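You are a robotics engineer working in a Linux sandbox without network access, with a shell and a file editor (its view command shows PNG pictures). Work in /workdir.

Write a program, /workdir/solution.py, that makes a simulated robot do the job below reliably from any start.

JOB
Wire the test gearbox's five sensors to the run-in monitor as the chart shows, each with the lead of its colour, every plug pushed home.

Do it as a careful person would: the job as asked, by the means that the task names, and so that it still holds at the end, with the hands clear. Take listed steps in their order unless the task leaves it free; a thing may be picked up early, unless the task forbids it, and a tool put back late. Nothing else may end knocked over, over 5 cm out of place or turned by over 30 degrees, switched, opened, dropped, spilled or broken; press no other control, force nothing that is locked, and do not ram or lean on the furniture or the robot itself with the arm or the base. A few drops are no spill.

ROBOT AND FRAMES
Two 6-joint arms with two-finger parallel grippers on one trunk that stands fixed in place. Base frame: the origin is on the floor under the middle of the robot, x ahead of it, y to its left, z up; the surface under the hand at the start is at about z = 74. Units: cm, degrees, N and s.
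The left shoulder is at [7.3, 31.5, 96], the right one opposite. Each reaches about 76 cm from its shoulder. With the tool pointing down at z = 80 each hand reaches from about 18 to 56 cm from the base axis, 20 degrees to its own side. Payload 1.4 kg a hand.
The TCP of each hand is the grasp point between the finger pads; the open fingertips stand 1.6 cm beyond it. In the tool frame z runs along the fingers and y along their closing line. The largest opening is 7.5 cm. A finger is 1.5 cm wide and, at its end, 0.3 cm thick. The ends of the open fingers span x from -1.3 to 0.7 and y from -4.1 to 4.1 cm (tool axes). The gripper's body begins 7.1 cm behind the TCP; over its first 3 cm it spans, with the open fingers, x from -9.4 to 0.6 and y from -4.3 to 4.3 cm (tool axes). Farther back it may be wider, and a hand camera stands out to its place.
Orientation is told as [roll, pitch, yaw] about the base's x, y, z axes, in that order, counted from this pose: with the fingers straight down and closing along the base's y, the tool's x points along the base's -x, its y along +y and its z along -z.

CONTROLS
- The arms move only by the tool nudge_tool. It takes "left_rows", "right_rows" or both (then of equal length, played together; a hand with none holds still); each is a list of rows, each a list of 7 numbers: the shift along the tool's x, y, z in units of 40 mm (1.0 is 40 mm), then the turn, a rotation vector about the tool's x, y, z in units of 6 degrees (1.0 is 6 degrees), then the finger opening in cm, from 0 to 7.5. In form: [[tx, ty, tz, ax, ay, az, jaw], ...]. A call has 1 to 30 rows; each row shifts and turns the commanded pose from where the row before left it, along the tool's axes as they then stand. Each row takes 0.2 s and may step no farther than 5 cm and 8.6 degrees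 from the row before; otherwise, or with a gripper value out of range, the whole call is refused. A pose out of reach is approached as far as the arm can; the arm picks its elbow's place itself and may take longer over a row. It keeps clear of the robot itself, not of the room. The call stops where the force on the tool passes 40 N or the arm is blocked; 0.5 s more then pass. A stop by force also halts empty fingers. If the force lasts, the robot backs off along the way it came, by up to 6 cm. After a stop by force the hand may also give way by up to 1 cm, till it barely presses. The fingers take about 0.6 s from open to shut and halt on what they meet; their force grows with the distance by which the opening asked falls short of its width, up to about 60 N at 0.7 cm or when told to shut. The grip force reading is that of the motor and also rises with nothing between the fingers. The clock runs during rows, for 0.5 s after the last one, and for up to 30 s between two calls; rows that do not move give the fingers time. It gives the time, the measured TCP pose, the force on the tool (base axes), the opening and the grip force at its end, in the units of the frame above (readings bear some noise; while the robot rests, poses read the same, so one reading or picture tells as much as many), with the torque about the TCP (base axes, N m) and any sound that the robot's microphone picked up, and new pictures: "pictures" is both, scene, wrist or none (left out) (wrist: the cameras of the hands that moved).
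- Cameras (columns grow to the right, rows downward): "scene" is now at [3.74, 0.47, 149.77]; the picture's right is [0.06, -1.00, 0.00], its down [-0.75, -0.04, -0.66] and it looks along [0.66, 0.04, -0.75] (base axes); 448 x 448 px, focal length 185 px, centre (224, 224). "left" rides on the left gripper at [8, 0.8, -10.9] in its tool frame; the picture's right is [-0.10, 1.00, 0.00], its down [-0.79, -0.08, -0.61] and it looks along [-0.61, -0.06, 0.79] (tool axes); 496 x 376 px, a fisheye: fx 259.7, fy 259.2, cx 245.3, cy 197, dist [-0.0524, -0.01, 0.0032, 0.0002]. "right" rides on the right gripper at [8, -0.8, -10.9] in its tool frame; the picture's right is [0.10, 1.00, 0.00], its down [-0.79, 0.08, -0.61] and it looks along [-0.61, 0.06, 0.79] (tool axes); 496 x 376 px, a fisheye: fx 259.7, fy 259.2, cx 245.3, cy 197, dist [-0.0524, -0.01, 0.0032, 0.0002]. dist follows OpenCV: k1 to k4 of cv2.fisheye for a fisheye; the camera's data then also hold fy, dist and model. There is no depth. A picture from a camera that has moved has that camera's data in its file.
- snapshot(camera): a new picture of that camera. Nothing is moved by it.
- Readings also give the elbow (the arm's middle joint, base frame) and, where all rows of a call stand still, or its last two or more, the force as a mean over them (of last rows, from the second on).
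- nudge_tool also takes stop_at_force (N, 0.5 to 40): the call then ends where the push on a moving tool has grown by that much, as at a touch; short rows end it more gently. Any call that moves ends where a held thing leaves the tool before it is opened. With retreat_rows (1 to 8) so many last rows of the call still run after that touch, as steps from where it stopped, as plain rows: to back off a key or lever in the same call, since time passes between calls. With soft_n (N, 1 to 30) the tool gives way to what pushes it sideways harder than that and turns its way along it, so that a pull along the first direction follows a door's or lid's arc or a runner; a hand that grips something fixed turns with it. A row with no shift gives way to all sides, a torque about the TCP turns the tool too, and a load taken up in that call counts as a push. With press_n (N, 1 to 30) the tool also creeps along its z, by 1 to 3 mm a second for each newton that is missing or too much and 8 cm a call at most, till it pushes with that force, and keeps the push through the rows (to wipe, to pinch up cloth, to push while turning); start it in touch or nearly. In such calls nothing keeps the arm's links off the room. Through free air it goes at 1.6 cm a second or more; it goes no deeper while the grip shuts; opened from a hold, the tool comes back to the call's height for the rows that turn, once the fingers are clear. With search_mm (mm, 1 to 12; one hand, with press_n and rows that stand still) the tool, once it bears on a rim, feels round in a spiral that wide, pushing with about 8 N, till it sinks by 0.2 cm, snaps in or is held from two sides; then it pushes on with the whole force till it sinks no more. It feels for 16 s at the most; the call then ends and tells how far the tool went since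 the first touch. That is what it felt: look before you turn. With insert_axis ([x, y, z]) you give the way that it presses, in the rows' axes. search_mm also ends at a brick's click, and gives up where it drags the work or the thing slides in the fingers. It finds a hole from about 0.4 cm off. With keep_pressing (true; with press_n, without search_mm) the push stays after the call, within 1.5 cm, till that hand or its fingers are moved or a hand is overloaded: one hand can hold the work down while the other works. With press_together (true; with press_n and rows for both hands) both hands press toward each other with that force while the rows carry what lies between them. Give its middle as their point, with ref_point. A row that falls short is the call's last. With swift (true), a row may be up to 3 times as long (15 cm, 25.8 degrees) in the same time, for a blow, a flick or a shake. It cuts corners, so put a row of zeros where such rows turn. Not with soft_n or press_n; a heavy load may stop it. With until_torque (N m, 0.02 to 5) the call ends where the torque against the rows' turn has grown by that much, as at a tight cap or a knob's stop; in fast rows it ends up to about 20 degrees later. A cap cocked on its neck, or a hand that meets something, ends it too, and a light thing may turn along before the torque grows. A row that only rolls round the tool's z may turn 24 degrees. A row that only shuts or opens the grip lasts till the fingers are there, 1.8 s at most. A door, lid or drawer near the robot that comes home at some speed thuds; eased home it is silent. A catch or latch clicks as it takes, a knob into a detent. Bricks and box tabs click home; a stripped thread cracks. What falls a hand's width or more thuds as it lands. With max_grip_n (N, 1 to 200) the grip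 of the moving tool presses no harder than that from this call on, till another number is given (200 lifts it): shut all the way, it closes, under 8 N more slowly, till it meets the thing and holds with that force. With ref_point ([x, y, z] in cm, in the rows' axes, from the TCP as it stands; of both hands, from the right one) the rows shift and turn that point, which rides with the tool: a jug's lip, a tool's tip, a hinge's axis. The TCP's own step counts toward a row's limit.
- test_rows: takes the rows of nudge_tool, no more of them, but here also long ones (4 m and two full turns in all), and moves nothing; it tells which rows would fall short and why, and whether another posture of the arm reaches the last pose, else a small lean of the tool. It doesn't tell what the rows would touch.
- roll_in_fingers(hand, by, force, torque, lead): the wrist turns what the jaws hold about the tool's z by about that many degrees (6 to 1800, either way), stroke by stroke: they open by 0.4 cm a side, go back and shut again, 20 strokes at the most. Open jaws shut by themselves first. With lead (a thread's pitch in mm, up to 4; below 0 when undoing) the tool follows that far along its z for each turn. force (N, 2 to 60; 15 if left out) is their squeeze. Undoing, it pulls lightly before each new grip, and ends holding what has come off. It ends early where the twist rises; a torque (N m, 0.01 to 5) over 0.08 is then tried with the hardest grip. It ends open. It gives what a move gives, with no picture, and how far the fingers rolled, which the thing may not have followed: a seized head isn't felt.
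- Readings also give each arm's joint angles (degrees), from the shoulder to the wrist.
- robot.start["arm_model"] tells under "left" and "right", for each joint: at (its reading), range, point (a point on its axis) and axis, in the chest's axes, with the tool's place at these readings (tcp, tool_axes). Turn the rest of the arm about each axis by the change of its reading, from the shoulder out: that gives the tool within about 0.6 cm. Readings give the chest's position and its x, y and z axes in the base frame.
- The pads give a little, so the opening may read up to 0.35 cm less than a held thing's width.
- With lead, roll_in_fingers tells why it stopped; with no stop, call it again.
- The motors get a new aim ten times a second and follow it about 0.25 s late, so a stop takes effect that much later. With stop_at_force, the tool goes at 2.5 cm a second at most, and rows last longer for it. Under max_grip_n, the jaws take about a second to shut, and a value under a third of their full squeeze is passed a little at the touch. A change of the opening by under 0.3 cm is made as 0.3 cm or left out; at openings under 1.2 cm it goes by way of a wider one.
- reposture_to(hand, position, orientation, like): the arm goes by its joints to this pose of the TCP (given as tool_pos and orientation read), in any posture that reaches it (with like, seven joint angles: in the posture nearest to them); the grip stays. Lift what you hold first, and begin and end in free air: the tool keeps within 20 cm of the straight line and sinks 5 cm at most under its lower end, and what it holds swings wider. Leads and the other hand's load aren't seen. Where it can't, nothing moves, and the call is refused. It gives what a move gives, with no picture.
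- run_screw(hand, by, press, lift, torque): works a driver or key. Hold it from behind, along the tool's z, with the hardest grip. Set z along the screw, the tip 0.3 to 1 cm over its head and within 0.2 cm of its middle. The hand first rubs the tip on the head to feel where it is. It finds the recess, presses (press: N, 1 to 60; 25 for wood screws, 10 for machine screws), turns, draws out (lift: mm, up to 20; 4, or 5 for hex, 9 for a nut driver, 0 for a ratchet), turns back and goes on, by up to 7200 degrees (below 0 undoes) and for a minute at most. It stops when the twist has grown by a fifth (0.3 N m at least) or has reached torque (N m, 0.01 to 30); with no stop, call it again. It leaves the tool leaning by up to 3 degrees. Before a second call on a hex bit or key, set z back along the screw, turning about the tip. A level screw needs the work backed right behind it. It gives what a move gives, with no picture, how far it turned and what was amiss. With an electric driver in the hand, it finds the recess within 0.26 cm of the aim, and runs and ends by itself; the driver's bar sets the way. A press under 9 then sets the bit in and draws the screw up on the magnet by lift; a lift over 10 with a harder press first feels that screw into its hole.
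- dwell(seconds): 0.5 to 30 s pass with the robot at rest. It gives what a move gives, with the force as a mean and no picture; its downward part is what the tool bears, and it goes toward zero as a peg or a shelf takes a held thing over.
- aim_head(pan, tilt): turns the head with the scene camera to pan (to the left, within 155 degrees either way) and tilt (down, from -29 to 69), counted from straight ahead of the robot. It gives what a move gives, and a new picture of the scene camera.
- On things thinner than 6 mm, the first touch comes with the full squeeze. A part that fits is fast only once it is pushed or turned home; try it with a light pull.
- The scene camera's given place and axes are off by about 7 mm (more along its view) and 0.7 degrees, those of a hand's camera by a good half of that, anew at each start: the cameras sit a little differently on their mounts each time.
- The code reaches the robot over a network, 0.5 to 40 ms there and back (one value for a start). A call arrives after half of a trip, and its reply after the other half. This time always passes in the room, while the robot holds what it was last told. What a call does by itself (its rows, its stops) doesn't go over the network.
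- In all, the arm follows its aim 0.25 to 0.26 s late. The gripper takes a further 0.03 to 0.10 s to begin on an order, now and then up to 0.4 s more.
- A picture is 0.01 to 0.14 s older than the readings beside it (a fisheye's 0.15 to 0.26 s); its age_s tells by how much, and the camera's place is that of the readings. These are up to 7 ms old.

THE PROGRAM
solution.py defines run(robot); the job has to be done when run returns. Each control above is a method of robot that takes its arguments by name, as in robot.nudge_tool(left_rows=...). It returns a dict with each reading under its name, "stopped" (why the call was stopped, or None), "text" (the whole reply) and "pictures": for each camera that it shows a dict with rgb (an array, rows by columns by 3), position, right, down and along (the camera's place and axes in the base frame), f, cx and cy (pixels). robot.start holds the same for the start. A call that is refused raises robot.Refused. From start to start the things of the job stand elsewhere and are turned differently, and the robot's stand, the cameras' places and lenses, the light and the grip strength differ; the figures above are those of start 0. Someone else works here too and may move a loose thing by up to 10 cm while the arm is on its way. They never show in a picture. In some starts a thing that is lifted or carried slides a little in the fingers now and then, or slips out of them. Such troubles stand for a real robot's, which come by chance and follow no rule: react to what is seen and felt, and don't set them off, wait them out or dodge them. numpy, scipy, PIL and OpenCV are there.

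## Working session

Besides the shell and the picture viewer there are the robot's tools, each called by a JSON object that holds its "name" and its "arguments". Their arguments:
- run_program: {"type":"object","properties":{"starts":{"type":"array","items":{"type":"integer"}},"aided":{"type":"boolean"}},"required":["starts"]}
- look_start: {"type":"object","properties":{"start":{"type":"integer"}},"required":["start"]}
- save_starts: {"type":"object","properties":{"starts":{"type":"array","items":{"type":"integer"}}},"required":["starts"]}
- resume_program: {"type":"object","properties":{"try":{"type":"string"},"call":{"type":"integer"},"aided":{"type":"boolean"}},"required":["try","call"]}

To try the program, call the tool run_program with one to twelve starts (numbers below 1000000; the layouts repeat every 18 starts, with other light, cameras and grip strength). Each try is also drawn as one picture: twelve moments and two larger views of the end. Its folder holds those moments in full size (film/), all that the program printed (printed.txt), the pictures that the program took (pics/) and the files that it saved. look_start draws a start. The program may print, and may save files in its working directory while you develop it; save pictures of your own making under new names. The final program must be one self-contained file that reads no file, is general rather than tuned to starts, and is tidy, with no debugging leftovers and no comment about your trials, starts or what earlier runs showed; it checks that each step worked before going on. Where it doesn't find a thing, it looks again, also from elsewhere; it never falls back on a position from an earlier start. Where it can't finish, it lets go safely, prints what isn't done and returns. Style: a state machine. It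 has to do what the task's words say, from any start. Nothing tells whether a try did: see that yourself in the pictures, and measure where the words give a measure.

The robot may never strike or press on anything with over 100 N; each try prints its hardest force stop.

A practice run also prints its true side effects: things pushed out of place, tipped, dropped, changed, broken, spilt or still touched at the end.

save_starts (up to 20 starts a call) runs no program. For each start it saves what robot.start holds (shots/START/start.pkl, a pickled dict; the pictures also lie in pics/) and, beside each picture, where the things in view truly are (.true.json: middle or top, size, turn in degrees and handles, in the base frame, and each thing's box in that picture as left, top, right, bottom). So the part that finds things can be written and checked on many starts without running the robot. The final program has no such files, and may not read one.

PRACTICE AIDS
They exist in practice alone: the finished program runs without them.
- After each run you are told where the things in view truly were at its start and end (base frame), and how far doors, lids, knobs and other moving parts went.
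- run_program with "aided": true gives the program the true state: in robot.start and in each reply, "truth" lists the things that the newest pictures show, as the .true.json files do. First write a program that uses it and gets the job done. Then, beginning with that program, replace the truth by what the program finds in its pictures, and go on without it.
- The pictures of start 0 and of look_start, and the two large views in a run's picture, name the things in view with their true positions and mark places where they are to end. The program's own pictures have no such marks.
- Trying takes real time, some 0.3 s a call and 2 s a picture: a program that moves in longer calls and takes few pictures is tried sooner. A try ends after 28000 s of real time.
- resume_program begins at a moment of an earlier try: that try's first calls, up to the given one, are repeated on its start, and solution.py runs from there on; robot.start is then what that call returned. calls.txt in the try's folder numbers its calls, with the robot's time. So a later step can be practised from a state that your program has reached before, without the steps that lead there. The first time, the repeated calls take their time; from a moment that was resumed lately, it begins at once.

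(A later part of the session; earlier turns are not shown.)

```bash
cd /workdir; cat src/a_geom.py src/b_arm.py
```

```text
import itertools

import cv2
import numpy as np
from scipy import ndimage
from scipy.optimize import linear_sum_assignment, minimize
from scipy.spatial.transform import Rotation

HANDS = ("left", "right")
COLOURS = ("yellow", "red", "blue", "green", "white")
SENSORS = ("SPEED", "INPUT", "LAYSHAFT", "OUTPUT", "OIL")

# The test stand (cm), in its own frame: origin on the bench under the CH 1 jack, x into the
# panels, y to the left.  Sockets 0-4 are the gearbox's sensors, 5-9 the monitor's channels.
BENCH_Z = 74.0
SOCKET_HEIGHT = 5.0
SOCKET_Y = np.array([30.8, 25.6, 20.2, 14.6, 9.0, 0.0, -5.2, -10.4, -15.6, -20.8])

# A plug (cm), in its own frame: origin in the middle of the body, x along the pin, z up.
PLUG_HALF = np.array([1.4, 0.75, 0.75])
PLUG_COLLAR = 1.6
PLUG_TIP = 4.6
PLUG_Z = BENCH_Z + PLUG_HALF[2]

# The corner of a fingertip that the hand's camera sees (tool frame; y is beyond half the opening).
FINGERTIP = np.array([0.55, 0.1, 1.55])


# ---------------------------------------------------------------- geometry

def rot(vector):
    """Rotation matrix of a rotation vector in degrees."""
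    return cv2.Rodrigues(np.radians(np.asarray(vector, float)))[0]


def rotvec(matrix):
    return Rotation.from_matrix(matrix).as_rotvec(degrees=True)


def frame(position=(0, 0, 0), axes=None):
    pose = np.eye(4)
    pose[:3, 3] = position
    if axes is not None:
        pose[:3, :3] = axes
    return pose


def inverse(pose):
    return frame(-pose[:3, :3].T @ pose[:3, 3], pose[:3, :3].T)


def apply(pose, points):
    return np.asarray(points, float) @ pose[:3, :3].T + pose[:3, 3]


def shifted(pose, offset):
    return frame(pose[:3, 3] + offset, pose[:3, :3])


def nudged(pose, values):
    """A pose shifted (cm) and turned (degrees) in its own frame."""
    return pose @ frame(values[:3], rot(values[3:]))


def blend(a, b, share):
    turn = rot(share * rotvec(a[:3, :3].T @ b[:3, :3]))
    return frame(a[:3, 3] + share * (b[:3, 3] - a[:3, 3]), a[:3, :3] @ turn)


def separation(a, b):
    """Distance (cm) and angle (degrees) between two poses."""
    return np.linalg.norm(a[:3, 3] - b[:3, 3]), np.linalg.norm(rotvec(a[:3, :3].T @ b[:3, :3]))


def wrap(angle):
    return (angle + 180.0) % 360.0 - 180.0


def heading_of(pose):
    return np.degrees(np.arctan2(pose[1, 0], pose[0, 0]))


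def level_pose(position, heading):
    return frame(position, rot([0, 0, heading]))


TOOL_DOWN = np.diag([-1.0, 1.0, -1.0])


def tool_pose(position, tilt=0.0, yaw=0.0):
    """Fingers leaning `tilt` degrees from straight down toward the direction `yaw`."""
    return frame(position, rot([0, 0, yaw]) @ rot([0, -tilt, 0]) @ TOOL_DOWN)


def grid(origin, across, down, width, height):
    """Points of a plane, as rows by columns by 3."""
    u, v = np.meshgrid(np.arange(width), np.arange(height))
    return np.asarray(origin, float) + u[..., None] * np.asarray(across) + v[..., None] * np.asarray(down)


def least_squares(residual, start, information, steps=6, probe=1e-3):
    """Outlier-tolerant Gauss-Newton fit with a Gaussian prior round `start`; gives values and covariance."""
    values = np.array(start, float)
    for _ in range(steps):
        error = residual(values)
        slope = np.array([(residual(values + probe * e) - error) / probe for e in np.eye(len(values))]).T
        weight = 1.0 / (1.0 + (error / max(2.0, 2.0 * np.median(np.abs(error)))) ** 2)
        normal = slope.T @ (slope * weight[:, None]) + information
        values -= np.linalg.solve(normal, slope.T @ (weight * error) + information @ (values - start))
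    return values, np.linalg.inv(normal)


class View:
    """A picture with the lens and the pose of the camera that took it."""

    def __init__(self, picture, pose=None):
        self.rgb = picture["rgb"]
        self.focal = np.array([picture["f"], picture.get("fy", picture["f"])], float)
        self.centre = np.array([picture["cx"], picture["cy"]], float) - 0.5
        self.fisheye = np.asarray(picture["dist"], float) if picture.get("model") == "fisheye" else None
        axes = np.array([picture["right"], picture["down"], picture["along"]], float).T
        self.given_pose = frame(picture["position"], Rotation.from_matrix(axes).as_matrix())
        self.pose = self.given_pose if pose is None else pose

    def _stretch(self, angle):
        k, square = self.fisheye, angle * angle
        return 1 + square * (k[0] + square * (k[1] + square * (k[2] + square * k[3])))

    def project(self, points, pose=None):
        local = apply(inverse(self.pose if pose is None else pose), points)
        if self.fisheye is None:
            return self.centre + self.focal * local[..., :2] / np.maximum(local[..., 2:], 1e-6)
        radius = np.maximum(np.hypot(local[..., 0], local[..., 1]), 1e-9)
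        angle = np.minimum(np.arctan2(radius, local[..., 2]), 1.5)
        return self.centre + self.focal * local[..., :2] * (angle * self._stretch(angle) / radius)[..., None]

    def rays(self, pixels):
        flat = (np.asarray(pixels, float) - self.centre) / self.focal
        radius = np.maximum(np.hypot(flat[..., 0], flat[..., 1]), 1e-9)
        angle = np.arctan(radius)
        if self.fisheye is not None:
            for _ in range(6):
                angle = radius / self._stretch(angle)
        local = np.concatenate([flat * (np.sin(angle) / radius)[..., None], np.cos(angle)[..., None]], -1)
        return local @ self.pose[:3, :3].T

    def hit(self, pixels, point, normal):
        """Where the rays of these pixels meet a plane."""
        rays, eye = self.rays(pixels), self.pose[:3, 3]
        return eye + rays * (np.dot(np.asarray(point) - eye, normal) / (rays @ normal))[..., None]

    def within(self, pixels, margin=2.0):
        height, width = self.rgb.shape[:2]
        inside = ((pixels >= margin) & (pixels <= np.array([width, height]) - 1 - margin)).all(-1)
        if self.fisheye is not None:
            inside &= np.linalg.norm(pixels - self.centre, axis=-1) < 0.98 * self.focal[0] - margin
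        return inside

    def sample(self, points, image=None):
        """The picture (or a map of its size) at a two-dimensional array of points."""
        return lookup(self.rgb if image is None else image, self.project(points))


def lookup(image, pixels):
    pixels = pixels.astype(np.float32)
    return cv2.remap(image.astype(np.float32, copy=False), pixels[..., 0], pixels[..., 1], cv2.INTER_LINEAR)


# ---------------------------------------------------------------- arms

class Chain:
    """Kinematics of one arm."""

    def __init__(self, start, hand):
        model = start["arm_model"][hand]
        chest = frame(start["chest position"], np.array(start["chest axes"], float).T)
        self.used = [i for i, axis in enumerate(model["axis"]) if np.linalg.norm(axis) > 0.5]
        self.zero = np.array(model["at"], float)[self.used]
        self.low, self.high = np.array(model["range"], float)[self.used].T
        self.points = apply(chest, np.array(model["point"])[self.used])
        axes = np.array(model["axis"])[self.used] @ chest[:3, :3].T
        self.axes = axes / np.linalg.norm(axes, axis=1)[:, None]
        self.tool = chest @ frame(model["tcp"], Rotation.from_matrix(np.array(model["tool_axes"]).T).as_matrix())

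    def linkage(self, angles):
        """Tool pose, and a point and the axis of each joint."""
        turn, shift, points, axes = np.eye(3), np.zeros(3), [], []
        for point, axis, angle in zip(self.points, self.axes, angles - self.zero):
            points.append(turn @ point + shift)
            axes.append(turn @ axis)
            step = rot(axis * angle)
            shift = shift + turn @ (point - step @ point)
            turn = turn @ step
        return frame(shift, turn) @ self.tool, np.array(points), np.array(axes)

    def forward(self, angles):
        return self.linkage(angles)[0]

    def jacobian(self, angles):
        """Tool pose, and its shift (cm) and turn (degrees) for each degree of each joint."""
        pose, points, axes = self.linkage(angles)
        return pose, np.vstack([np.radians(np.cross(axes, pose[:3, 3] - points)).T, axes.T])

    def solve(self, goal, guess, margin=0.0, exact=True):
        """Joint angles for a tool pose; where it is out of reach, None or (not `exact`) the nearest ones."""
        angles, weight = np.array(guess, float), np.array([1, 1, 1, 0.3, 0.3, 0.3])
        for _ in range(40):
            pose, slope = self.jacobian(angles)
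            error = weight * np.r_[goal[:3, 3] - pose[:3, 3], rotvec(goal[:3, :3] @ pose[:3, :3].T)]
            if np.linalg.norm(error) < 2e-3:
                return angles
            slope = slope * weight[:, None]
            step = slope.T @ np.linalg.solve(slope @ slope.T + 1e-4 * np.eye(6), error)
            moved = np.clip(angles + step * min(1.0, 30.0 / np.abs(step).max()), self.low + margin, self.high - margin)
            if np.abs(moved - angles).max() < 1e-4:
                break
            angles = moved
        return None if exact else angles


class Calibration:
    """Kalman filter for what the readings leave out.

    For each arm: constant joint offsets, posture-dependent joint offsets that fade as the arm
    moves, and the seat of its camera.  Last come the test stand's x, y and heading.
    """

    OFFSET_MEAN = np.array([0.0, 1.3, -1.4, 0.0, 0.0, 0.0])
    OFFSET_SPREAD = np.array([0.6, 0.7, 0.7, 2.5, 2.0, 2.5])
    DRIFT_SPREAD = np.array([0.12, 0.15, 0.2, 0.3, 0.3, 0.25])
    SEAT_SPREAD = np.array([0.4, 0.4, 0.5, 0.45, 0.45, 0.45])

    def __init__(self):
        self.values = np.r_[np.tile(np.r_[self.OFFSET_MEAN, np.zeros(12)], 2), np.zeros(3)]
        spread = np.r_[np.tile(np.r_[self.OFFSET_SPREAD, self.DRIFT_SPREAD, self.SEAT_SPREAD], 2), 3.0, 4.0, 3.0]
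        self.covariance = np.diag(spread ** 2)

    @staticmethod
    def slots(hand):
        return 18 * HANDS.index(hand) + np.arange(18)

    def stand(self, values=None):
        x, y, heading = (self.values if values is None else values)[-3:]
        return level_pose([x, y, BENCH_Z], heading)

    def fade(self, hand, travel):
        """The arm's joints have turned by `travel` degrees."""
        drift = self.slots(hand)[6:12]
        keep = np.exp(-np.linalg.norm(travel) / 120.0 - np.minimum(np.abs(travel), 1.0) * 0.1)
        self.values[drift] *= keep
        self.covariance[drift, :] *= keep[:, None]
        self.covariance[:, drift] *= keep[None, :]
        self.covariance[drift, drift] += (1 - keep ** 2) * self.DRIFT_SPREAD ** 2

    def trial(self, hand, residual):
        """Values and covariance after a measurement; `residual` gives its errors in standard deviations."""
        used = np.r_[self.slots(hand), 36, 37, 38]
        information = np.linalg.inv(self.covariance[np.ix_(used, used)])
        gain = self.covariance[:, used] @ information

        def spread_out(part):
            return self.values + gain @ (part - self.values[used])

        part, covariance = least_squares(lambda p: residual(spread_out(p)), self.values[used], information, steps=4)
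        return spread_out(part), self.covariance + gain @ (covariance - self.covariance[np.ix_(used, used)]) @ gain.T

    def update(self, hand, residual):
        self.values, self.covariance = self.trial(hand, residual)


class Setback(Exception):
    """A step that did not work."""


class Arm:
    """One arm, moved by true tool poses: calibration, backlash and joint friction are allowed for."""

    BACKLASH = np.array([0.23, 0.0, 0.0, 0.0, 0.38, 0.27])
    FRICTION = np.array([0.36, 0.85, 0.8, 0.8, 0.82, 0.85])
    COMPLIANCE = np.degrees(1.0 / np.array([80.0, 80.0, 80.0, 10.0, 10.0, 10.0]))

    def __init__(self, robot, hand, calibration):
        self.robot, self.hand, self.calibration = robot, hand, calibration
        self.side = 1.0 if hand == "left" else -1.0
        self.chain = Chain(robot.start, hand)
        self.motor = np.array(robot.start[hand + "_joint angles"], float)[self.chain.used]
        self.command = self.motor.copy()
        self.slack = np.zeros(6)
        self.load = np.zeros(6)
        self.jaw = 7.5
        self.holding = False
        self.astray = True
        self.mount = None
        self.read(robot.start)

    # -- readings

    def read(self, reply):
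        hand = self.hand
        turn = Rotation.from_euler("xyz", reply[hand + "_orientation"], degrees=True).as_matrix()
        self.reading = frame(reply[hand + "_tool_pos"], turn @ TOOL_DOWN)
        motor = np.array(reply[hand + "_joint angles"], float)[self.chain.used]
        pose, slope = self.chain.jacobian(motor)
        error = np.r_[self.reading[:3, 3] - pose[:3, 3], rotvec(self.reading[:3, :3] @ pose[:3, :3].T)]
        weight = np.array([3.0, 3.0, 3.0, 1.0, 1.0, 1.0])
        slope = slope * weight[:, None]
        motor += np.linalg.solve(slope.T @ slope + np.eye(6), slope.T @ (weight * error))
        self.travel = motor - self.motor
        self.slack = np.clip(self.slack + self.travel, -self.BACKLASH, self.BACKLASH)
        self.calibration.fade(hand, self.travel)
        self.motor = motor
        self.width = reply[hand + "_gripper_width"]
        self.force = np.array(reply[hand + "_contact_force"], float)
        self.reply = reply

    def offsets(self, values=None):
        own = (self.calibration.values if values is None else values)[Calibration.slots(self.hand)]
        return own[:6] + own[6:12]

    def angles(self, values=None):
        return self.motor - self.slack + self.offsets(values)

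    def tool(self, values=None):
        return self.chain.forward(self.angles(values))

    def seat(self, values=None):
        """The camera's pose in the tool frame."""
        own = (self.calibration.values if values is None else values)[Calibration.slots(self.hand)]
        return self.mount @ frame(own[12:15], rot(own[15:]))

    def camera(self, values=None):
        return self.tool(values) @ self.seat(values)

    def look(self):
        self.read(self.robot.dwell(seconds=0.5))
        view = View(self.robot.snapshot(camera=self.hand)["pictures"][self.hand])
        if self.mount is None:
            self.mount = inverse(self.reading) @ view.given_pose
        view.pose = self.camera()
        return view

    # -- planning

    def posture(self, pose):
        """True joint angles for a tool pose, elbow up; None where it is out of reach."""
        base = self.chain.points[0]
        wrist = apply(pose, [-4.3, 0, -17.0]) - base
        swing = np.degrees(np.arctan2(wrist[1], wrist[0])) * self.chain.axes[0, 2]
        guess = np.array([swing, 30.0, 100.0, 20.0, 90.0, 0.0])
        guess[5] = np.clip(-heading_of(inverse(self.chain.forward(guess)) @ pose), -110.0, 110.0)
        return self.chain.solve(pose, guess)

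    def reaches(self, *poses, margin=2.0, bend=17.0):
        """Whether the joints stay `margin` degrees within their ranges, and the elbow bent, at all these poses."""
        for pose in poses:
            angles = self.posture(pose)
            if angles is None:
                return False
            motor = angles - self.offsets()
            if min((motor - self.chain.low).min(), (self.chain.high - motor).min()) < margin or motor[2] < bend:
                return False
        return True

    def bearing(self, position):
        """The direction from the shoulder to a place."""
        way = np.asarray(position)[:2] - self.chain.points[0, :2]
        return np.degrees(np.arctan2(way[1], way[0]))

    def facing(self, position, tilt, turn=0.0):
        """A tool pose whose fingers lean away from the shoulder, or `turn` degrees to the left of that."""
        return tool_pose(position, tilt, self.bearing(position) + turn)

    # -- moving

    def take_over(self, pose):
        """Go to a pose by the joints, which also fixes the commanded pose."""
        orientation = Rotation.from_matrix(pose[:3, :3] @ TOOL_DOWN).as_euler("xyz", degrees=True)
        self.read(self.robot.reposture_to(hand=self.hand, position=pose[:3, 3].tolist(), orientation=orientation.tolist(),
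                                          like=list(self.reply[self.hand + "_joint angles"])))
        self.command, self.astray = self.chain.solve(pose, self.motor, exact=False), False

    def send(self, commands, jaw=None):
        """Play commanded joint angles as rows."""
        self.jaw = self.jaw if jaw is None else jaw
        rows, last = [], self.chain.forward(self.command)
        for command in commands:
            goal, origin = self.chain.forward(command), last
            distance, angle = separation(origin, goal)
            parts = int(max(distance / 4.8, angle / 8.3)) + 1
            for part in range(1, parts + 1):
                pose = blend(origin, goal, part / parts)
                step = inverse(last) @ pose
                rows.append([*(step[:3, 3] / 4.0), *(rotvec(step[:3, :3]) / 6.0), self.jaw])
                last = pose
        rows += [[0, 0, 0, 0, 0, 0, self.jaw]] * 2
        for first in range(0, len(rows), 30):
            batch = [[float(v) for v in row] for row in rows[first:first + 30]]
            reply = self.robot.nudge_tool(**{self.hand + "_rows": batch})
            self.read(reply)
            lost = self.holding and self.width < 1.0
            if lost or reply["stopped"]:
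                self.holding &= not lost
                self.command, self.load, self.astray = self.motor.copy(), np.zeros(6), True
                raise Setback("the plug slipped out" if lost else reply["stopped"])
        if len(commands):
            self.command = np.array(commands[-1])

    def strain(self, angles, point, force):
        """How far the joints give (degrees) when a point of the tool pushes with this force."""
        pose, points, axes = self.chain.linkage(angles)
        return self.COMPLIANCE * np.sum(axes * np.cross(apply(pose, point) - points, force), axis=1) / 100.0

    def follow(self, path, jaw=None, loads=None):
        """Follow true joint angles, leading each joint by its play, its friction and the load it is to bear."""
        offsets, reached = self.offsets(), self.angles()
        command, commands = self.command - self.load, []
        for index, angles in enumerate(path):
            moving = np.abs(angles - reached) > 0.1
            lead = np.sign(angles - reached) * (self.BACKLASH + self.FRICTION)
            reached = np.where(moving, angles, reached)
            command = np.where(moving, angles - offsets + lead, command)
            self.load = np.zeros(6) if loads is None else loads[index]
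            commands.append(np.clip(command + self.load, self.chain.low + 0.2, self.chain.high - 0.2))
        self.send(commands, jaw)

    def route(self, poses, step=4.0):
        """True joint angles along straight lines through these poses, turning the way round that the joints allow."""
        path, angles, origin = [], self.angles(), self.tool()
        for pose in poses:
            first, last = angles, self.posture(pose)
            if last is None:
                raise Setback("a pose is out of reach")
            parts = int(max(separation(origin, pose)[0] / step, np.abs(last - first).max() / (1.8 * step))) + 1
            for share in np.arange(1, parts + 1) / parts:
                between = first + share * (last - first)
                goal = frame(blend(origin, pose, share)[:3, 3], self.chain.forward(between)[:3, :3])
                angles = self.chain.solve(goal, between, exact=False)
                path.append(angles)
            origin = pose
        return path

    def move(self, *poses, jaw=None, step=4.0):
        self.follow(self.route(poses, step), jaw)

    def settle(self, pose, point=(0, 0, 0), slack=(0.1, 0.1, 0.1), lean=2.0, tries=6):
        """Bring a point of the tool to within `slack` (cm, base axes) of its place at this pose.

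        The joints stick and slip, so each correction uses as few and as short levers as will do.
        """
        weight = 1.0 / np.r_[slack, lean, lean, lean]
        for _ in range(tries):
            tool, points, axes = self.chain.linkage(self.angles())
            spot = apply(tool, point)
            error = weight * np.r_[apply(pose, point) - spot, rotvec(pose[:3, :3] @ tool[:3, :3].T)]
            if np.abs(error).max() < 1.0:
                break
            slope = weight[:, None] * np.vstack([np.radians(np.cross(axes, spot - points)).T, axes.T])
            options = []
            for chosen in itertools.product((0.0, 1.0), repeat=6):
                part = slope * chosen
                step = np.linalg.solve(part.T @ part + 0.01 * np.eye(6), part.T @ error)
                options.append((np.sum((error - part @ step) ** 2) + np.sum((0.17 * part) ** 2), step))
            step = min(options[1:], key=lambda option: option[0])[1]
            way = np.sign(step) * (np.abs(step) > 0.03)
            aim = self.motor - self.slack + step + way * (self.BACKLASH + self.FRICTION)
            aim = np.where((aim - self.command) * way < 0.15, self.command + 0.15 * way, aim)
            eased = self.motor + np.clip(self.command - self.motor, -0.6 * self.FRICTION, 0.6 * self.FRICTION)
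            self.send([np.where(way != 0, aim, eased)])

    def shut(self):
        """Shut the fingers; tells whether they hold a plug's body by two faces, with nothing else."""
        self.send([], 0.0)
        self.holding = 1.2 < self.width < 1.62
        return self.holding

    def release(self, jaw=3.0):
        self.holding = False
        self.send([], jaw)
```

```bash
cd /workdir; cat src/c_stand.py src/d_plugs.py
```

```text
# ---------------------------------------------------------------- seeing the sockets and the fingertips

def socket_points(stand):
    return apply(stand, np.c_[np.zeros(10), SOCKET_Y, np.full(10, SOCKET_HEIGHT)])


def hole_score(grey, cell):
    """How much darker each spot is than the darkest side of the ring round it."""
    reach = int(0.9 / cell) + 1
    y, x = np.mgrid[-reach:reach + 1, -reach:reach + 1] * cell
    radius, angle = np.hypot(x, y), np.arctan2(y, x)
    masks = [radius < 0.24]
    masks += [(radius > 0.52) & (radius < 0.85) & (np.cos(angle - k * np.pi / 4) > 0.9) for k in range(8)]
    means = [cv2.filter2D(grey, -1, (mask / mask.sum()).astype(np.float32)) for mask in masks]
    return np.log((np.min(means[1:], axis=0) + 4) / (means[0] + 4))


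def hole_candidates(view, stand, reach):
    """Likely holes near the row of sockets: their y, z in the stand's frame, and their scores."""
    cell, top, left = 0.07, SOCKET_HEIGHT + reach + 1.0, SOCKET_Y[0] + 2.0 * reach + 1.0
    width, height = int((np.ptp(SOCKET_Y) + 4.0 * reach + 2.0) / cell), int((2.0 * reach + 2.0) / cell)
    points = apply(stand, grid([0, left, top], [0, -cell, 0], [0, 0, -cell], width, height))
    score = hole_score(view.sample(points).mean(2), cell)
    rows, columns = np.nonzero((score == ndimage.maximum_filter(score, 11)) & (score > 0.3))
    rays = points[rows, columns] - view.pose[:3, 3]
    usable = view.within(view.project(points[rows, columns]), 8.0)
    usable &= rays @ stand[:3, 0] > 0.6 * np.linalg.norm(rays, axis=1)
    return np.c_[left - columns * cell, top - rows * cell][usable], score[rows, columns][usable]


def hole_pixel(view, stand, spot):
    """The middle of a hole near this y, z of the stand, as a pixel."""
    cell, reach = 0.04, 25
    y, x = np.mgrid[-reach:reach + 1, -reach:reach + 1] * cell
    radius = np.hypot(x, y)
    for _ in range(3):
        points = np.stack([np.zeros_like(x), spot[0] - x, spot[1] - y], -1)
        grey = view.sample(apply(stand, points)).mean(2)
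        rim, core = np.percentile(grey[(radius > 0.5) & (radius < 0.8)], 25), grey[radius < 0.2].mean()
        weight = np.clip((rim - grey) / max(rim - core, 1.0) - 0.25, 0, 0.6) * (radius < 0.58) + 1e-9
        spot = spot - np.array([(weight * x).sum(), (weight * y).sum()]) / weight.sum()
    return view.project(apply(stand, [0, *spot]))


def find_sockets(view, stand, reach, among):
    """Match holes to the row of sockets, which may be off by `reach` cm.  Gives {socket: pixel}."""
    spots, scores = hole_candidates(view, stand, reach)
    best, best_score = {}, 0.0
    for seed, socket in itertools.product(range(len(spots)), among):
        offset = spots[seed] - [SOCKET_Y[socket], SOCKET_HEIGHT]
        if abs(offset[0]) > 2.0 * reach or abs(offset[1]) > reach:
            continue
        pairs = {socket: seed}
        for other in sorted(among, key=lambda other: abs(SOCKET_Y[other] - SOCKET_Y[socket]))[1:]:
            known = np.array(list(pairs))
            span = SOCKET_Y[known] - SOCKET_Y[other]
            offsets = spots[list(pairs.values())] - np.c_[SOCKET_Y[known], np.full(len(known), SOCKET_HEIGHT)]
            terms = np.c_[np.ones(len(known)), span] / (1.0 + np.abs(span))[:, None]
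            trend = np.linalg.solve(terms.T @ terms + np.diag([0, 0.02]),
                                    terms.T @ (offsets / (1.0 + np.abs(span))[:, None]))
            miss = np.linalg.norm((spots - trend[0] - [SOCKET_Y[other], SOCKET_HEIGHT]) * [1, 1.6], axis=1)
            if miss.min() < 0.35 + 0.15 * min(reach, 4.0):
                pairs[other] = miss.argmin()
        total = sum(min(scores[i], 0.8) + 0.5 for i in pairs.values()) - 0.1 * np.linalg.norm(offset) / reach
        if total > best_score:
            best, best_score = pairs, total
    return {int(socket): hole_pixel(view, stand, spots[i]) for socket, i in best.items()}


def register(arm, view, reach=1.0, least=2, among=range(10)):
    """Correct the calibration, and the view's pose, by the sockets in the picture; gives those that fitted."""
    calibration = arm.calibration
    found = find_sockets(view, calibration.stand(), reach, among)
    while len(found) >= least:
        sockets, pixels = list(found), np.array(list(found.values()))

        def residual(values):
            seen = view.project(socket_points(calibration.stand(values))[sockets], arm.camera(values))
            return (seen - pixels).ravel() / 0.3

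        values, covariance = calibration.trial(arm.hand, residual)
        misses = np.linalg.norm(residual(values).reshape(-1, 2), axis=1)
        if misses.max() < 3.5:
            change = values - calibration.values
            if change @ np.linalg.solve(calibration.covariance, change) > 60.0:
                return []
            calibration.values, calibration.covariance = values, covariance
            view.pose = arm.camera()
            return sockets
        del found[sockets[misses.argmax()]]
    return []


def fingertip_pixel(view, guess):
    """The point of the dark finger that ends near this pixel, or None."""
    zoom, half = 4, 26
    patch = cv2.getRectSubPix(view.rgb, (2 * half + 1, 2 * half + 1), tuple(map(float, guess))).max(2)
    patch = cv2.resize(cv2.GaussianBlur(patch.astype(np.float32), (0, 0), 0.6), None, fx=zoom, fy=zoom,
                       interpolation=cv2.INTER_CUBIC)
    dark, light = np.percentile(patch[-8 * zoom:], 15), np.median(patch[:12 * zoom])
    if light < 1.6 * dark + 10:
        return None
    labels, _ = ndimage.label(patch < (dark + light) / 2)
    touching = np.bincount(labels[-1], minlength=2)[1:]
    if not touching.any():
        return None
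    rows, columns = np.nonzero(labels == touching.argmax() + 1)
    near = rows < rows.min() + 1.5 * zoom
    if rows.min() < 2 * zoom or np.ptp(columns[rows < rows.min() + 6 * zoom]) > 14 * zoom:
        return None
    return guess - half + (np.array([columns[near].mean(), rows.min()]) + 0.5) / zoom - 0.5


def register_fingers(arm, view):
    """Correct the camera's seat by the two open fingertips; tells whether both were seen."""
    tips = np.array([[FINGERTIP[0], side * (arm.width / 2 + FINGERTIP[1]), FINGERTIP[2]] for side in (-1, 1)])
    pixels = [fingertip_pixel(view, guess) for guess in view.project(tips, arm.seat())]
    if any(pixel is None for pixel in pixels):
        return False

    def residual(values):
        return (view.project(tips, arm.seat(values)) - pixels).ravel() / 0.5

    values, covariance = arm.calibration.trial(arm.hand, residual)
    change = values - arm.calibration.values
    if change @ np.linalg.solve(arm.calibration.covariance, change) > 30.0:
        return False
    arm.calibration.values, arm.calibration.covariance = values, covariance
    view.pose = arm.camera()
    return True



# ---------------------------------------------------------------- seeing the plugs

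def box_points(low, high):
    return np.array(list(itertools.product(*zip(low, high))), float)


def lathe_points(*rings):
    turn = np.linspace(0, 2 * np.pi, 12, endpoint=False)
    return np.vstack([np.c_[np.full(12, x), radius * np.cos(turn), radius * np.sin(turn)] for x, radius in rings])


def rounded_box(low, high, radius):
    ways = np.array([way for way in itertools.product((-1.0, -0.5, 0.0, 0.5, 1.0), repeat=3) if np.abs(way).max() == 1])
    ways = ways / np.linalg.norm(ways, axis=1)[:, None]
    middle = (np.array(low) + high) / 2
    return np.array([corner + radius * way for corner in box_points(np.add(low, radius), np.subtract(high, radius))
                     for way in ways if ((corner - middle) * way >= 0).all()])


BODY = rounded_box([-1.41, -0.73, -0.73], [1.48, 0.73, 0.73], 0.3)
RELIEF = lathe_points((-1.4, 0.45), (-2.8, 0.25))
COLLAR = lathe_points((1.4, 0.65), (PLUG_COLLAR, 0.65))
PIN = lathe_points((PLUG_COLLAR, 0.3), (PLUG_TIP - 0.2, 0.3), (PLUG_TIP, 0.1))
BEYOND_PIN = box_points([PLUG_TIP + 0.6, -0.7, -0.4], [PLUG_TIP + 1.6, 0.7, -0.1])

# What stands on and beside the bench, and the bench's top (stand frame).
MONITOR = box_points([0, -24.2, 0], [13.0, 3.3, 13.7])
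SENSOR_ROW = box_points([0, 5.0, 0], [4.0, 35.0, 9.0])
GEARBOX = box_points([3.0, 5.0, 0], [16.0, 35.0, 19.0])
WALL = box_points([-60.0, 70.0, -20.0], [60.0, 120.0, 120.0])
BENCH_LOW, BENCH_HIGH = np.array([-20.0, -56.0]), np.array([40.0, 64.0])


def ramp(values, low, high):
    return np.clip((values - low) / (high - low), 0.0, 1.0)


def fill(canvas, pixels, value=1.0):
    hull = cv2.convexHull(np.round(np.clip(pixels, -2000, 2000) * 16).astype(np.int32))
    return cv2.fillConvexPoly(canvas, hull, value, cv2.LINE_8, 4)


class Sight:
    """What a view shows: for each pixel, how much it has of each lead's colour and of bare metal."""

    def __init__(self, view):
        self.view = view
        logs = np.log(cv2.GaussianBlur(view.rgb.astype(np.float32), (0, 0), 0.6) + 6.0)
        warm, cool, light = logs[..., 0] - logs[..., 1], logs[..., 1] - logs[..., 2], logs.max(2)
        wood = (warm > 0.11) & (warm < 0.42) & (cool > 0.18) & (cool < 0.62) & (light > 4.0)
        wood_warm, wood_cool, wood_light = [np.median(part[wood]) if wood.sum() > 500 else usual
                                            for part, usual in ((warm, 0.23), (cool, 0.34), (light, 4.8))]
        grey = 1.0 - ramp(np.hypot(warm - 0.02, cool - 0.03) / np.hypot(wood_warm, wood_cool), 0.3, 0.65)
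        lit = ramp(light, 2.7, 3.1)
        self.maps = {
            "red": ramp(warm - wood_warm, 0.25, 0.6) * (1.0 - ramp(cool - wood_cool, 0.3, 0.6)) * lit,
            "green": ramp(-warm, 0.0, 0.35) * ramp(cool, 0.0, 0.15) * lit,
            "blue": ramp(-cool, 0.05, 0.35) * lit,
            "yellow": ramp(cool - wood_cool, 0.15, 0.45) * ramp(warm, -0.15, -0.02) * ramp(-warm, -0.7, -0.5) * lit,
            "white": grey * ramp(light - wood_light, -0.45, -0.2),
            "metal": grey * ramp(light - wood_light, -0.9, -0.6)}
        self.grey, self.light = grey, light
        self.shown = (1.0 - grey * (1.0 - ramp(light - wood_light, -0.9, -0.6))) * lit
        rows, columns = np.indices(light.shape)
        self.shown *= view.within(np.stack([columns, rows], -1))

    def own(self, colour, pose):
        """The map of a colour; white is judged against the light on a plug at this pose."""
        inside = fill(np.zeros(self.light.shape, np.uint8), self.view.project(apply(pose, BODY)), 1) > 0
        if colour != "white" or not inside.any():
            return self.maps[colour]
        return self.grey * ramp(self.light - np.percentile((self.light * self.grey)[inside], 65), -0.9, -0.2)

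    def hide(self, corners):
        """Leave out what the hull of these points covers in the picture."""
        pairs = np.array(list(itertools.combinations(corners, 2)))
        shares = np.linspace(0, 1, 7)[:, None, None]
        points = (pairs[:, 0] * shares + pairs[:, 1] * (1 - shares)).reshape(-1, 3)
        points = points[apply(inverse(self.view.pose), points)[:, 2] > 1.0]
        if len(points) > 2:
            fill(self.shown, self.view.project(points), 0.0)

    def from_above(self, points, name):
        pixels = self.view.project(points)
        return lookup(self.maps[name] * self.shown, pixels), lookup(self.shown, pixels)

    def match(self, colour, centre, headings, reach, cell):
        """The pose of a plug lying near `centre` that fits best, how well it fits and how much of it is seen."""
        half, room = int(7.0 / cell), int(reach / cell)
        size, eye = 2 * (half + room) + 1, self.view.pose[:3, 3] - centre
        points = grid(centre - [(half + room) * cell, (half + room) * cell, 0], [cell, 0, 0], [0, cell, 0], size, size)
        own, shown = self.from_above(points, colour)
        own, metal = 2 * own - shown, 2 * self.from_above(points, "metal")[0] - shown
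        band = cv2.getStructuringElement(cv2.MORPH_ELLIPSE, (2 * int(0.5 / cell) + 1,) * 2)
        best = (-np.inf,)
        for heading in headings:
            parts = []
            for part in (BODY, RELIEF, PIN, BEYOND_PIN):
                part = part @ rot([0, 0, heading]).T
                flat = eye[:2] + (part[:, :2] - eye[:2]) * (eye[2] / (eye[2] - part[:, 2:]))
                parts.append(fill(np.zeros((2 * half + 1,) * 2, np.float32), flat / cell + half))
            plastic = np.maximum(parts[0], parts[1])
            pin = parts[2] * (1 - plastic)
            whole = plastic + pin
            own_shape = plastic - (cv2.dilate(plastic, band) - plastic) * (1 - pin * (colour == "white"))
            own_shape -= pin * (colour != "white")
            pin_shape = pin - 0.4 * cv2.dilate(pin, band) * (1 - whole)
            fits = cv2.matchTemplate(own, own_shape, cv2.TM_CCORR) + cv2.matchTemplate(metal, pin_shape, cv2.TM_CCORR)
            if colour == "white":
                fits -= 3.0 * cv2.matchTemplate(own + shown, parts[3], cv2.TM_CCORR)
            row, column = np.unravel_index(fits.argmax(), fits.shape)
            fit = fits[row, column] / (np.abs(own_shape).sum() + np.abs(pin_shape).sum())
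            if fit > best[0]:
                window = np.s_[row:row + 2 * half + 1, column:column + 2 * half + 1]
                filled = ((own + shown)[window] * parts[0]).sum() / (2 * parts[0].sum())
                best = (fit, filled, level_pose(points[row + half, column + half], heading))
        return best

    def relief_light(self, pose):
        """How bright a white plug's strain relief would be at this pose; its pin is darker."""
        return self.view.sample(apply(pose, grid([-2.0, -0.15, 0.2], [-0.2, 0, 0], [0, 0.1, 0], 6, 4)), self.light).mean()

    def plug_near(self, colour, centre, headings=range(0, 360, 12), reach=1.0):
        """Like `match`, from coarse to fine."""
        pose = self.match(colour, centre, headings, reach, 0.15)[2]
        if colour == "white" and self.relief_light(nudged(pose, [0, 0, 0, 0, 0, 180])) > self.relief_light(pose) + 0.12:
            pose = nudged(pose, [0, 0, 0, 0, 0, 180])
        pose = self.match(colour, pose[:3, 3], heading_of(pose) + np.arange(-9, 10, 3), 0.4, 0.08)[2]
        return self.match(colour, pose[:3, 3], heading_of(pose) + np.arange(-2, 3), 0.2, 0.05)

    def plugs(self, colour, stand, reach=42.0):
        """The plugs of this colour that lie on the bench, best fit first."""
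        cell, low = 0.2, BENCH_LOW - 3.0
        width, height = ((BENCH_HIGH + 3.0 - low) / cell).astype(int)
        points = apply(stand, grid([*low, PLUG_HALF[2]], [cell, 0, 0], [0, cell, 0], width, height))
        rays = points - self.view.pose[:3, 3]
        distance = np.linalg.norm(rays, axis=-1)
        own = self.from_above(points, colour)[0] * (distance < reach) * (-rays[..., 2] > 0.4 * distance)
        solid = cv2.GaussianBlur(own, (0, 0), 0.5 / cell)
        peaks = np.nonzero((solid == ndimage.maximum_filter(solid, 13)) & (solid > 0.62))
        found = []
        for index in np.argsort(-solid[peaks])[:8]:
            fit, filled, pose = self.plug_near(colour, points[peaks][index])
            if fit > 0.35 and filled > 0.6:
                found.append((fit, filled, pose))
        found.sort(key=lambda item: -item[0])
        return [item for index, item in enumerate(found)
                if all(separation(item[2], other[2])[0] > 1.4 for other in found[:index])]


def body_outline(view, pose):
    """Points of the plug where its body's outline runs in a view, and the outward normals in the picture."""
    body, *others = [view.project(apply(pose, part)).astype(np.float32) for part in (BODY, RELIEF, COLLAR, PIN)]
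    ring = cv2.convexHull(body, returnPoints=False)[:, 0]
    ring = np.r_[ring, ring[0]]
    run = np.r_[0.0, np.cumsum(np.linalg.norm(np.diff(body[ring], axis=0), axis=1))]

    def spaced(values, shift=0.0):
        stations = (np.linspace(0.0, run[-1], 64, endpoint=False) + shift) % run[-1]
        return np.stack([np.interp(stations, run, column) for column in values[ring].T], -1)

    along = spaced(body, 1.0) - spaced(body, -1.0)
    normals = np.c_[along[:, 1], -along[:, 0]] / np.maximum(np.linalg.norm(along, axis=1), 1e-6)[:, None]
    hulls = [cv2.convexHull(other) for other in others]
    free = [all(cv2.pointPolygonTest(hull, tuple(pixel), True) < -0.5 for hull in hulls) for pixel in spaced(body)]
    return spaced(BODY)[free], normals[free]


def find_edges(rgb, own, pixels, normals, reach):
    """The pixels, along these normals, at which a plug's colour ends, and how clear each such edge is."""
    offsets = np.arange(-reach - 3.0, reach + 3.01, 0.5)
    lines = pixels[:, None] + offsets[:, None] * normals[:, None]
    sideways = (normals[:, ::-1] * [1, -1])[:, None]
    colours = np.mean([lookup(rgb, lines + shift * sideways) for shift in (-1.2, 0.0, 1.2)], 0)
    slope = 2.0 * np.linalg.norm(ndimage.gaussian_filter1d(colours, 1.4, axis=1, order=1), axis=2)
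    ending = np.clip(-14.0 * ndimage.gaussian_filter1d(lookup(own, lines), 3.0, axis=1, order=1), 0.0, 1.0)
    peak = (slope >= np.roll(slope, 1, 1)) & (slope > np.roll(slope, -1, 1)) & (np.abs(offsets) <= reach)
    clear = peak * ending * slope / (slope + 4.0)
    rows, best = np.arange(len(pixels)), (clear * np.exp(-0.5 * (offsets / reach) ** 2)).argmax(1).clip(1, None)
    before, at, after = (slope[rows, best + shift] for shift in (-1, 0, 1))
    offset = offsets[best] + 0.25 * peak[rows, best] * (after - before) / np.maximum(2 * at - before - after, 1e-3)
    return pixels + offset[:, None] * normals, clear[rows, best]


def trace_plug(sight, colour, pose, covariance):
    """Fit a plug's body to the edges in a close view, starting from a pose that is known to this covariance.

    Gives the new pose and covariance, and the share of the outline that is seen where it should be.
    """
    view, root = sight.view, np.linalg.cholesky(covariance)
    rgb, own = view.rgb.astype(np.float32), sight.own(colour, pose)

    def pixels_at(values, points):
        return view.project(apply(nudged(pose, root @ values), points))

    def slopes(values, points, normals):
        here = pixels_at(values, points)
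        return np.array([((pixels_at(values + 1e-3 * e, points) - here) * normals).sum(1) for e in np.eye(6)]).T * 1e3

    def fit(values):
        for reach in (8.0, 6.0, 4.0, 2.5, 2.5):
            points, normals = body_outline(view, nudged(pose, root @ values))
            if len(points) < 12:
                return -1.0, 0.0, values, np.eye(6)
            edges, clear = find_edges(rgb, own, pixels_at(values, points), normals, reach)
            slope = slopes(values, points, normals)
            for _ in range(3):
                error = ((pixels_at(values, points) - edges) * normals).sum(1)
                weight = clear / (1.0 + (error / (0.3 * reach)) ** 2) ** 2 / (0.3 * reach) ** 2
                normal = slope.T @ (slope * weight[:, None]) + np.eye(6)
                values = values - np.linalg.solve(normal, slope.T @ (weight * error) + values)
        share = np.mean(ramp(clear, 0.05, 0.3) * (1.0 - ramp(np.abs(error), 0.7, 1.7)))
        return share - 0.01 * values @ values, share, values, normal

    points, normals = body_outline(view, pose)
    if len(points) < 12 or not view.within(view.project(pose[:3, 3]), 10.0):
        return pose, covariance, 0.0
    ways = np.linalg.svd(slopes(np.zeros(6), points, normals), full_matrices=False)[2]
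    starts = [np.zeros(6), *ways[:2], *-ways[:2], 2.0 * ways[0], -2.0 * ways[0]]
    _, share, values, normal = max(map(fit, starts), key=lambda result: result[0])
    return nudged(pose, root @ values), root @ np.linalg.inv(normal) @ root.T, share
```

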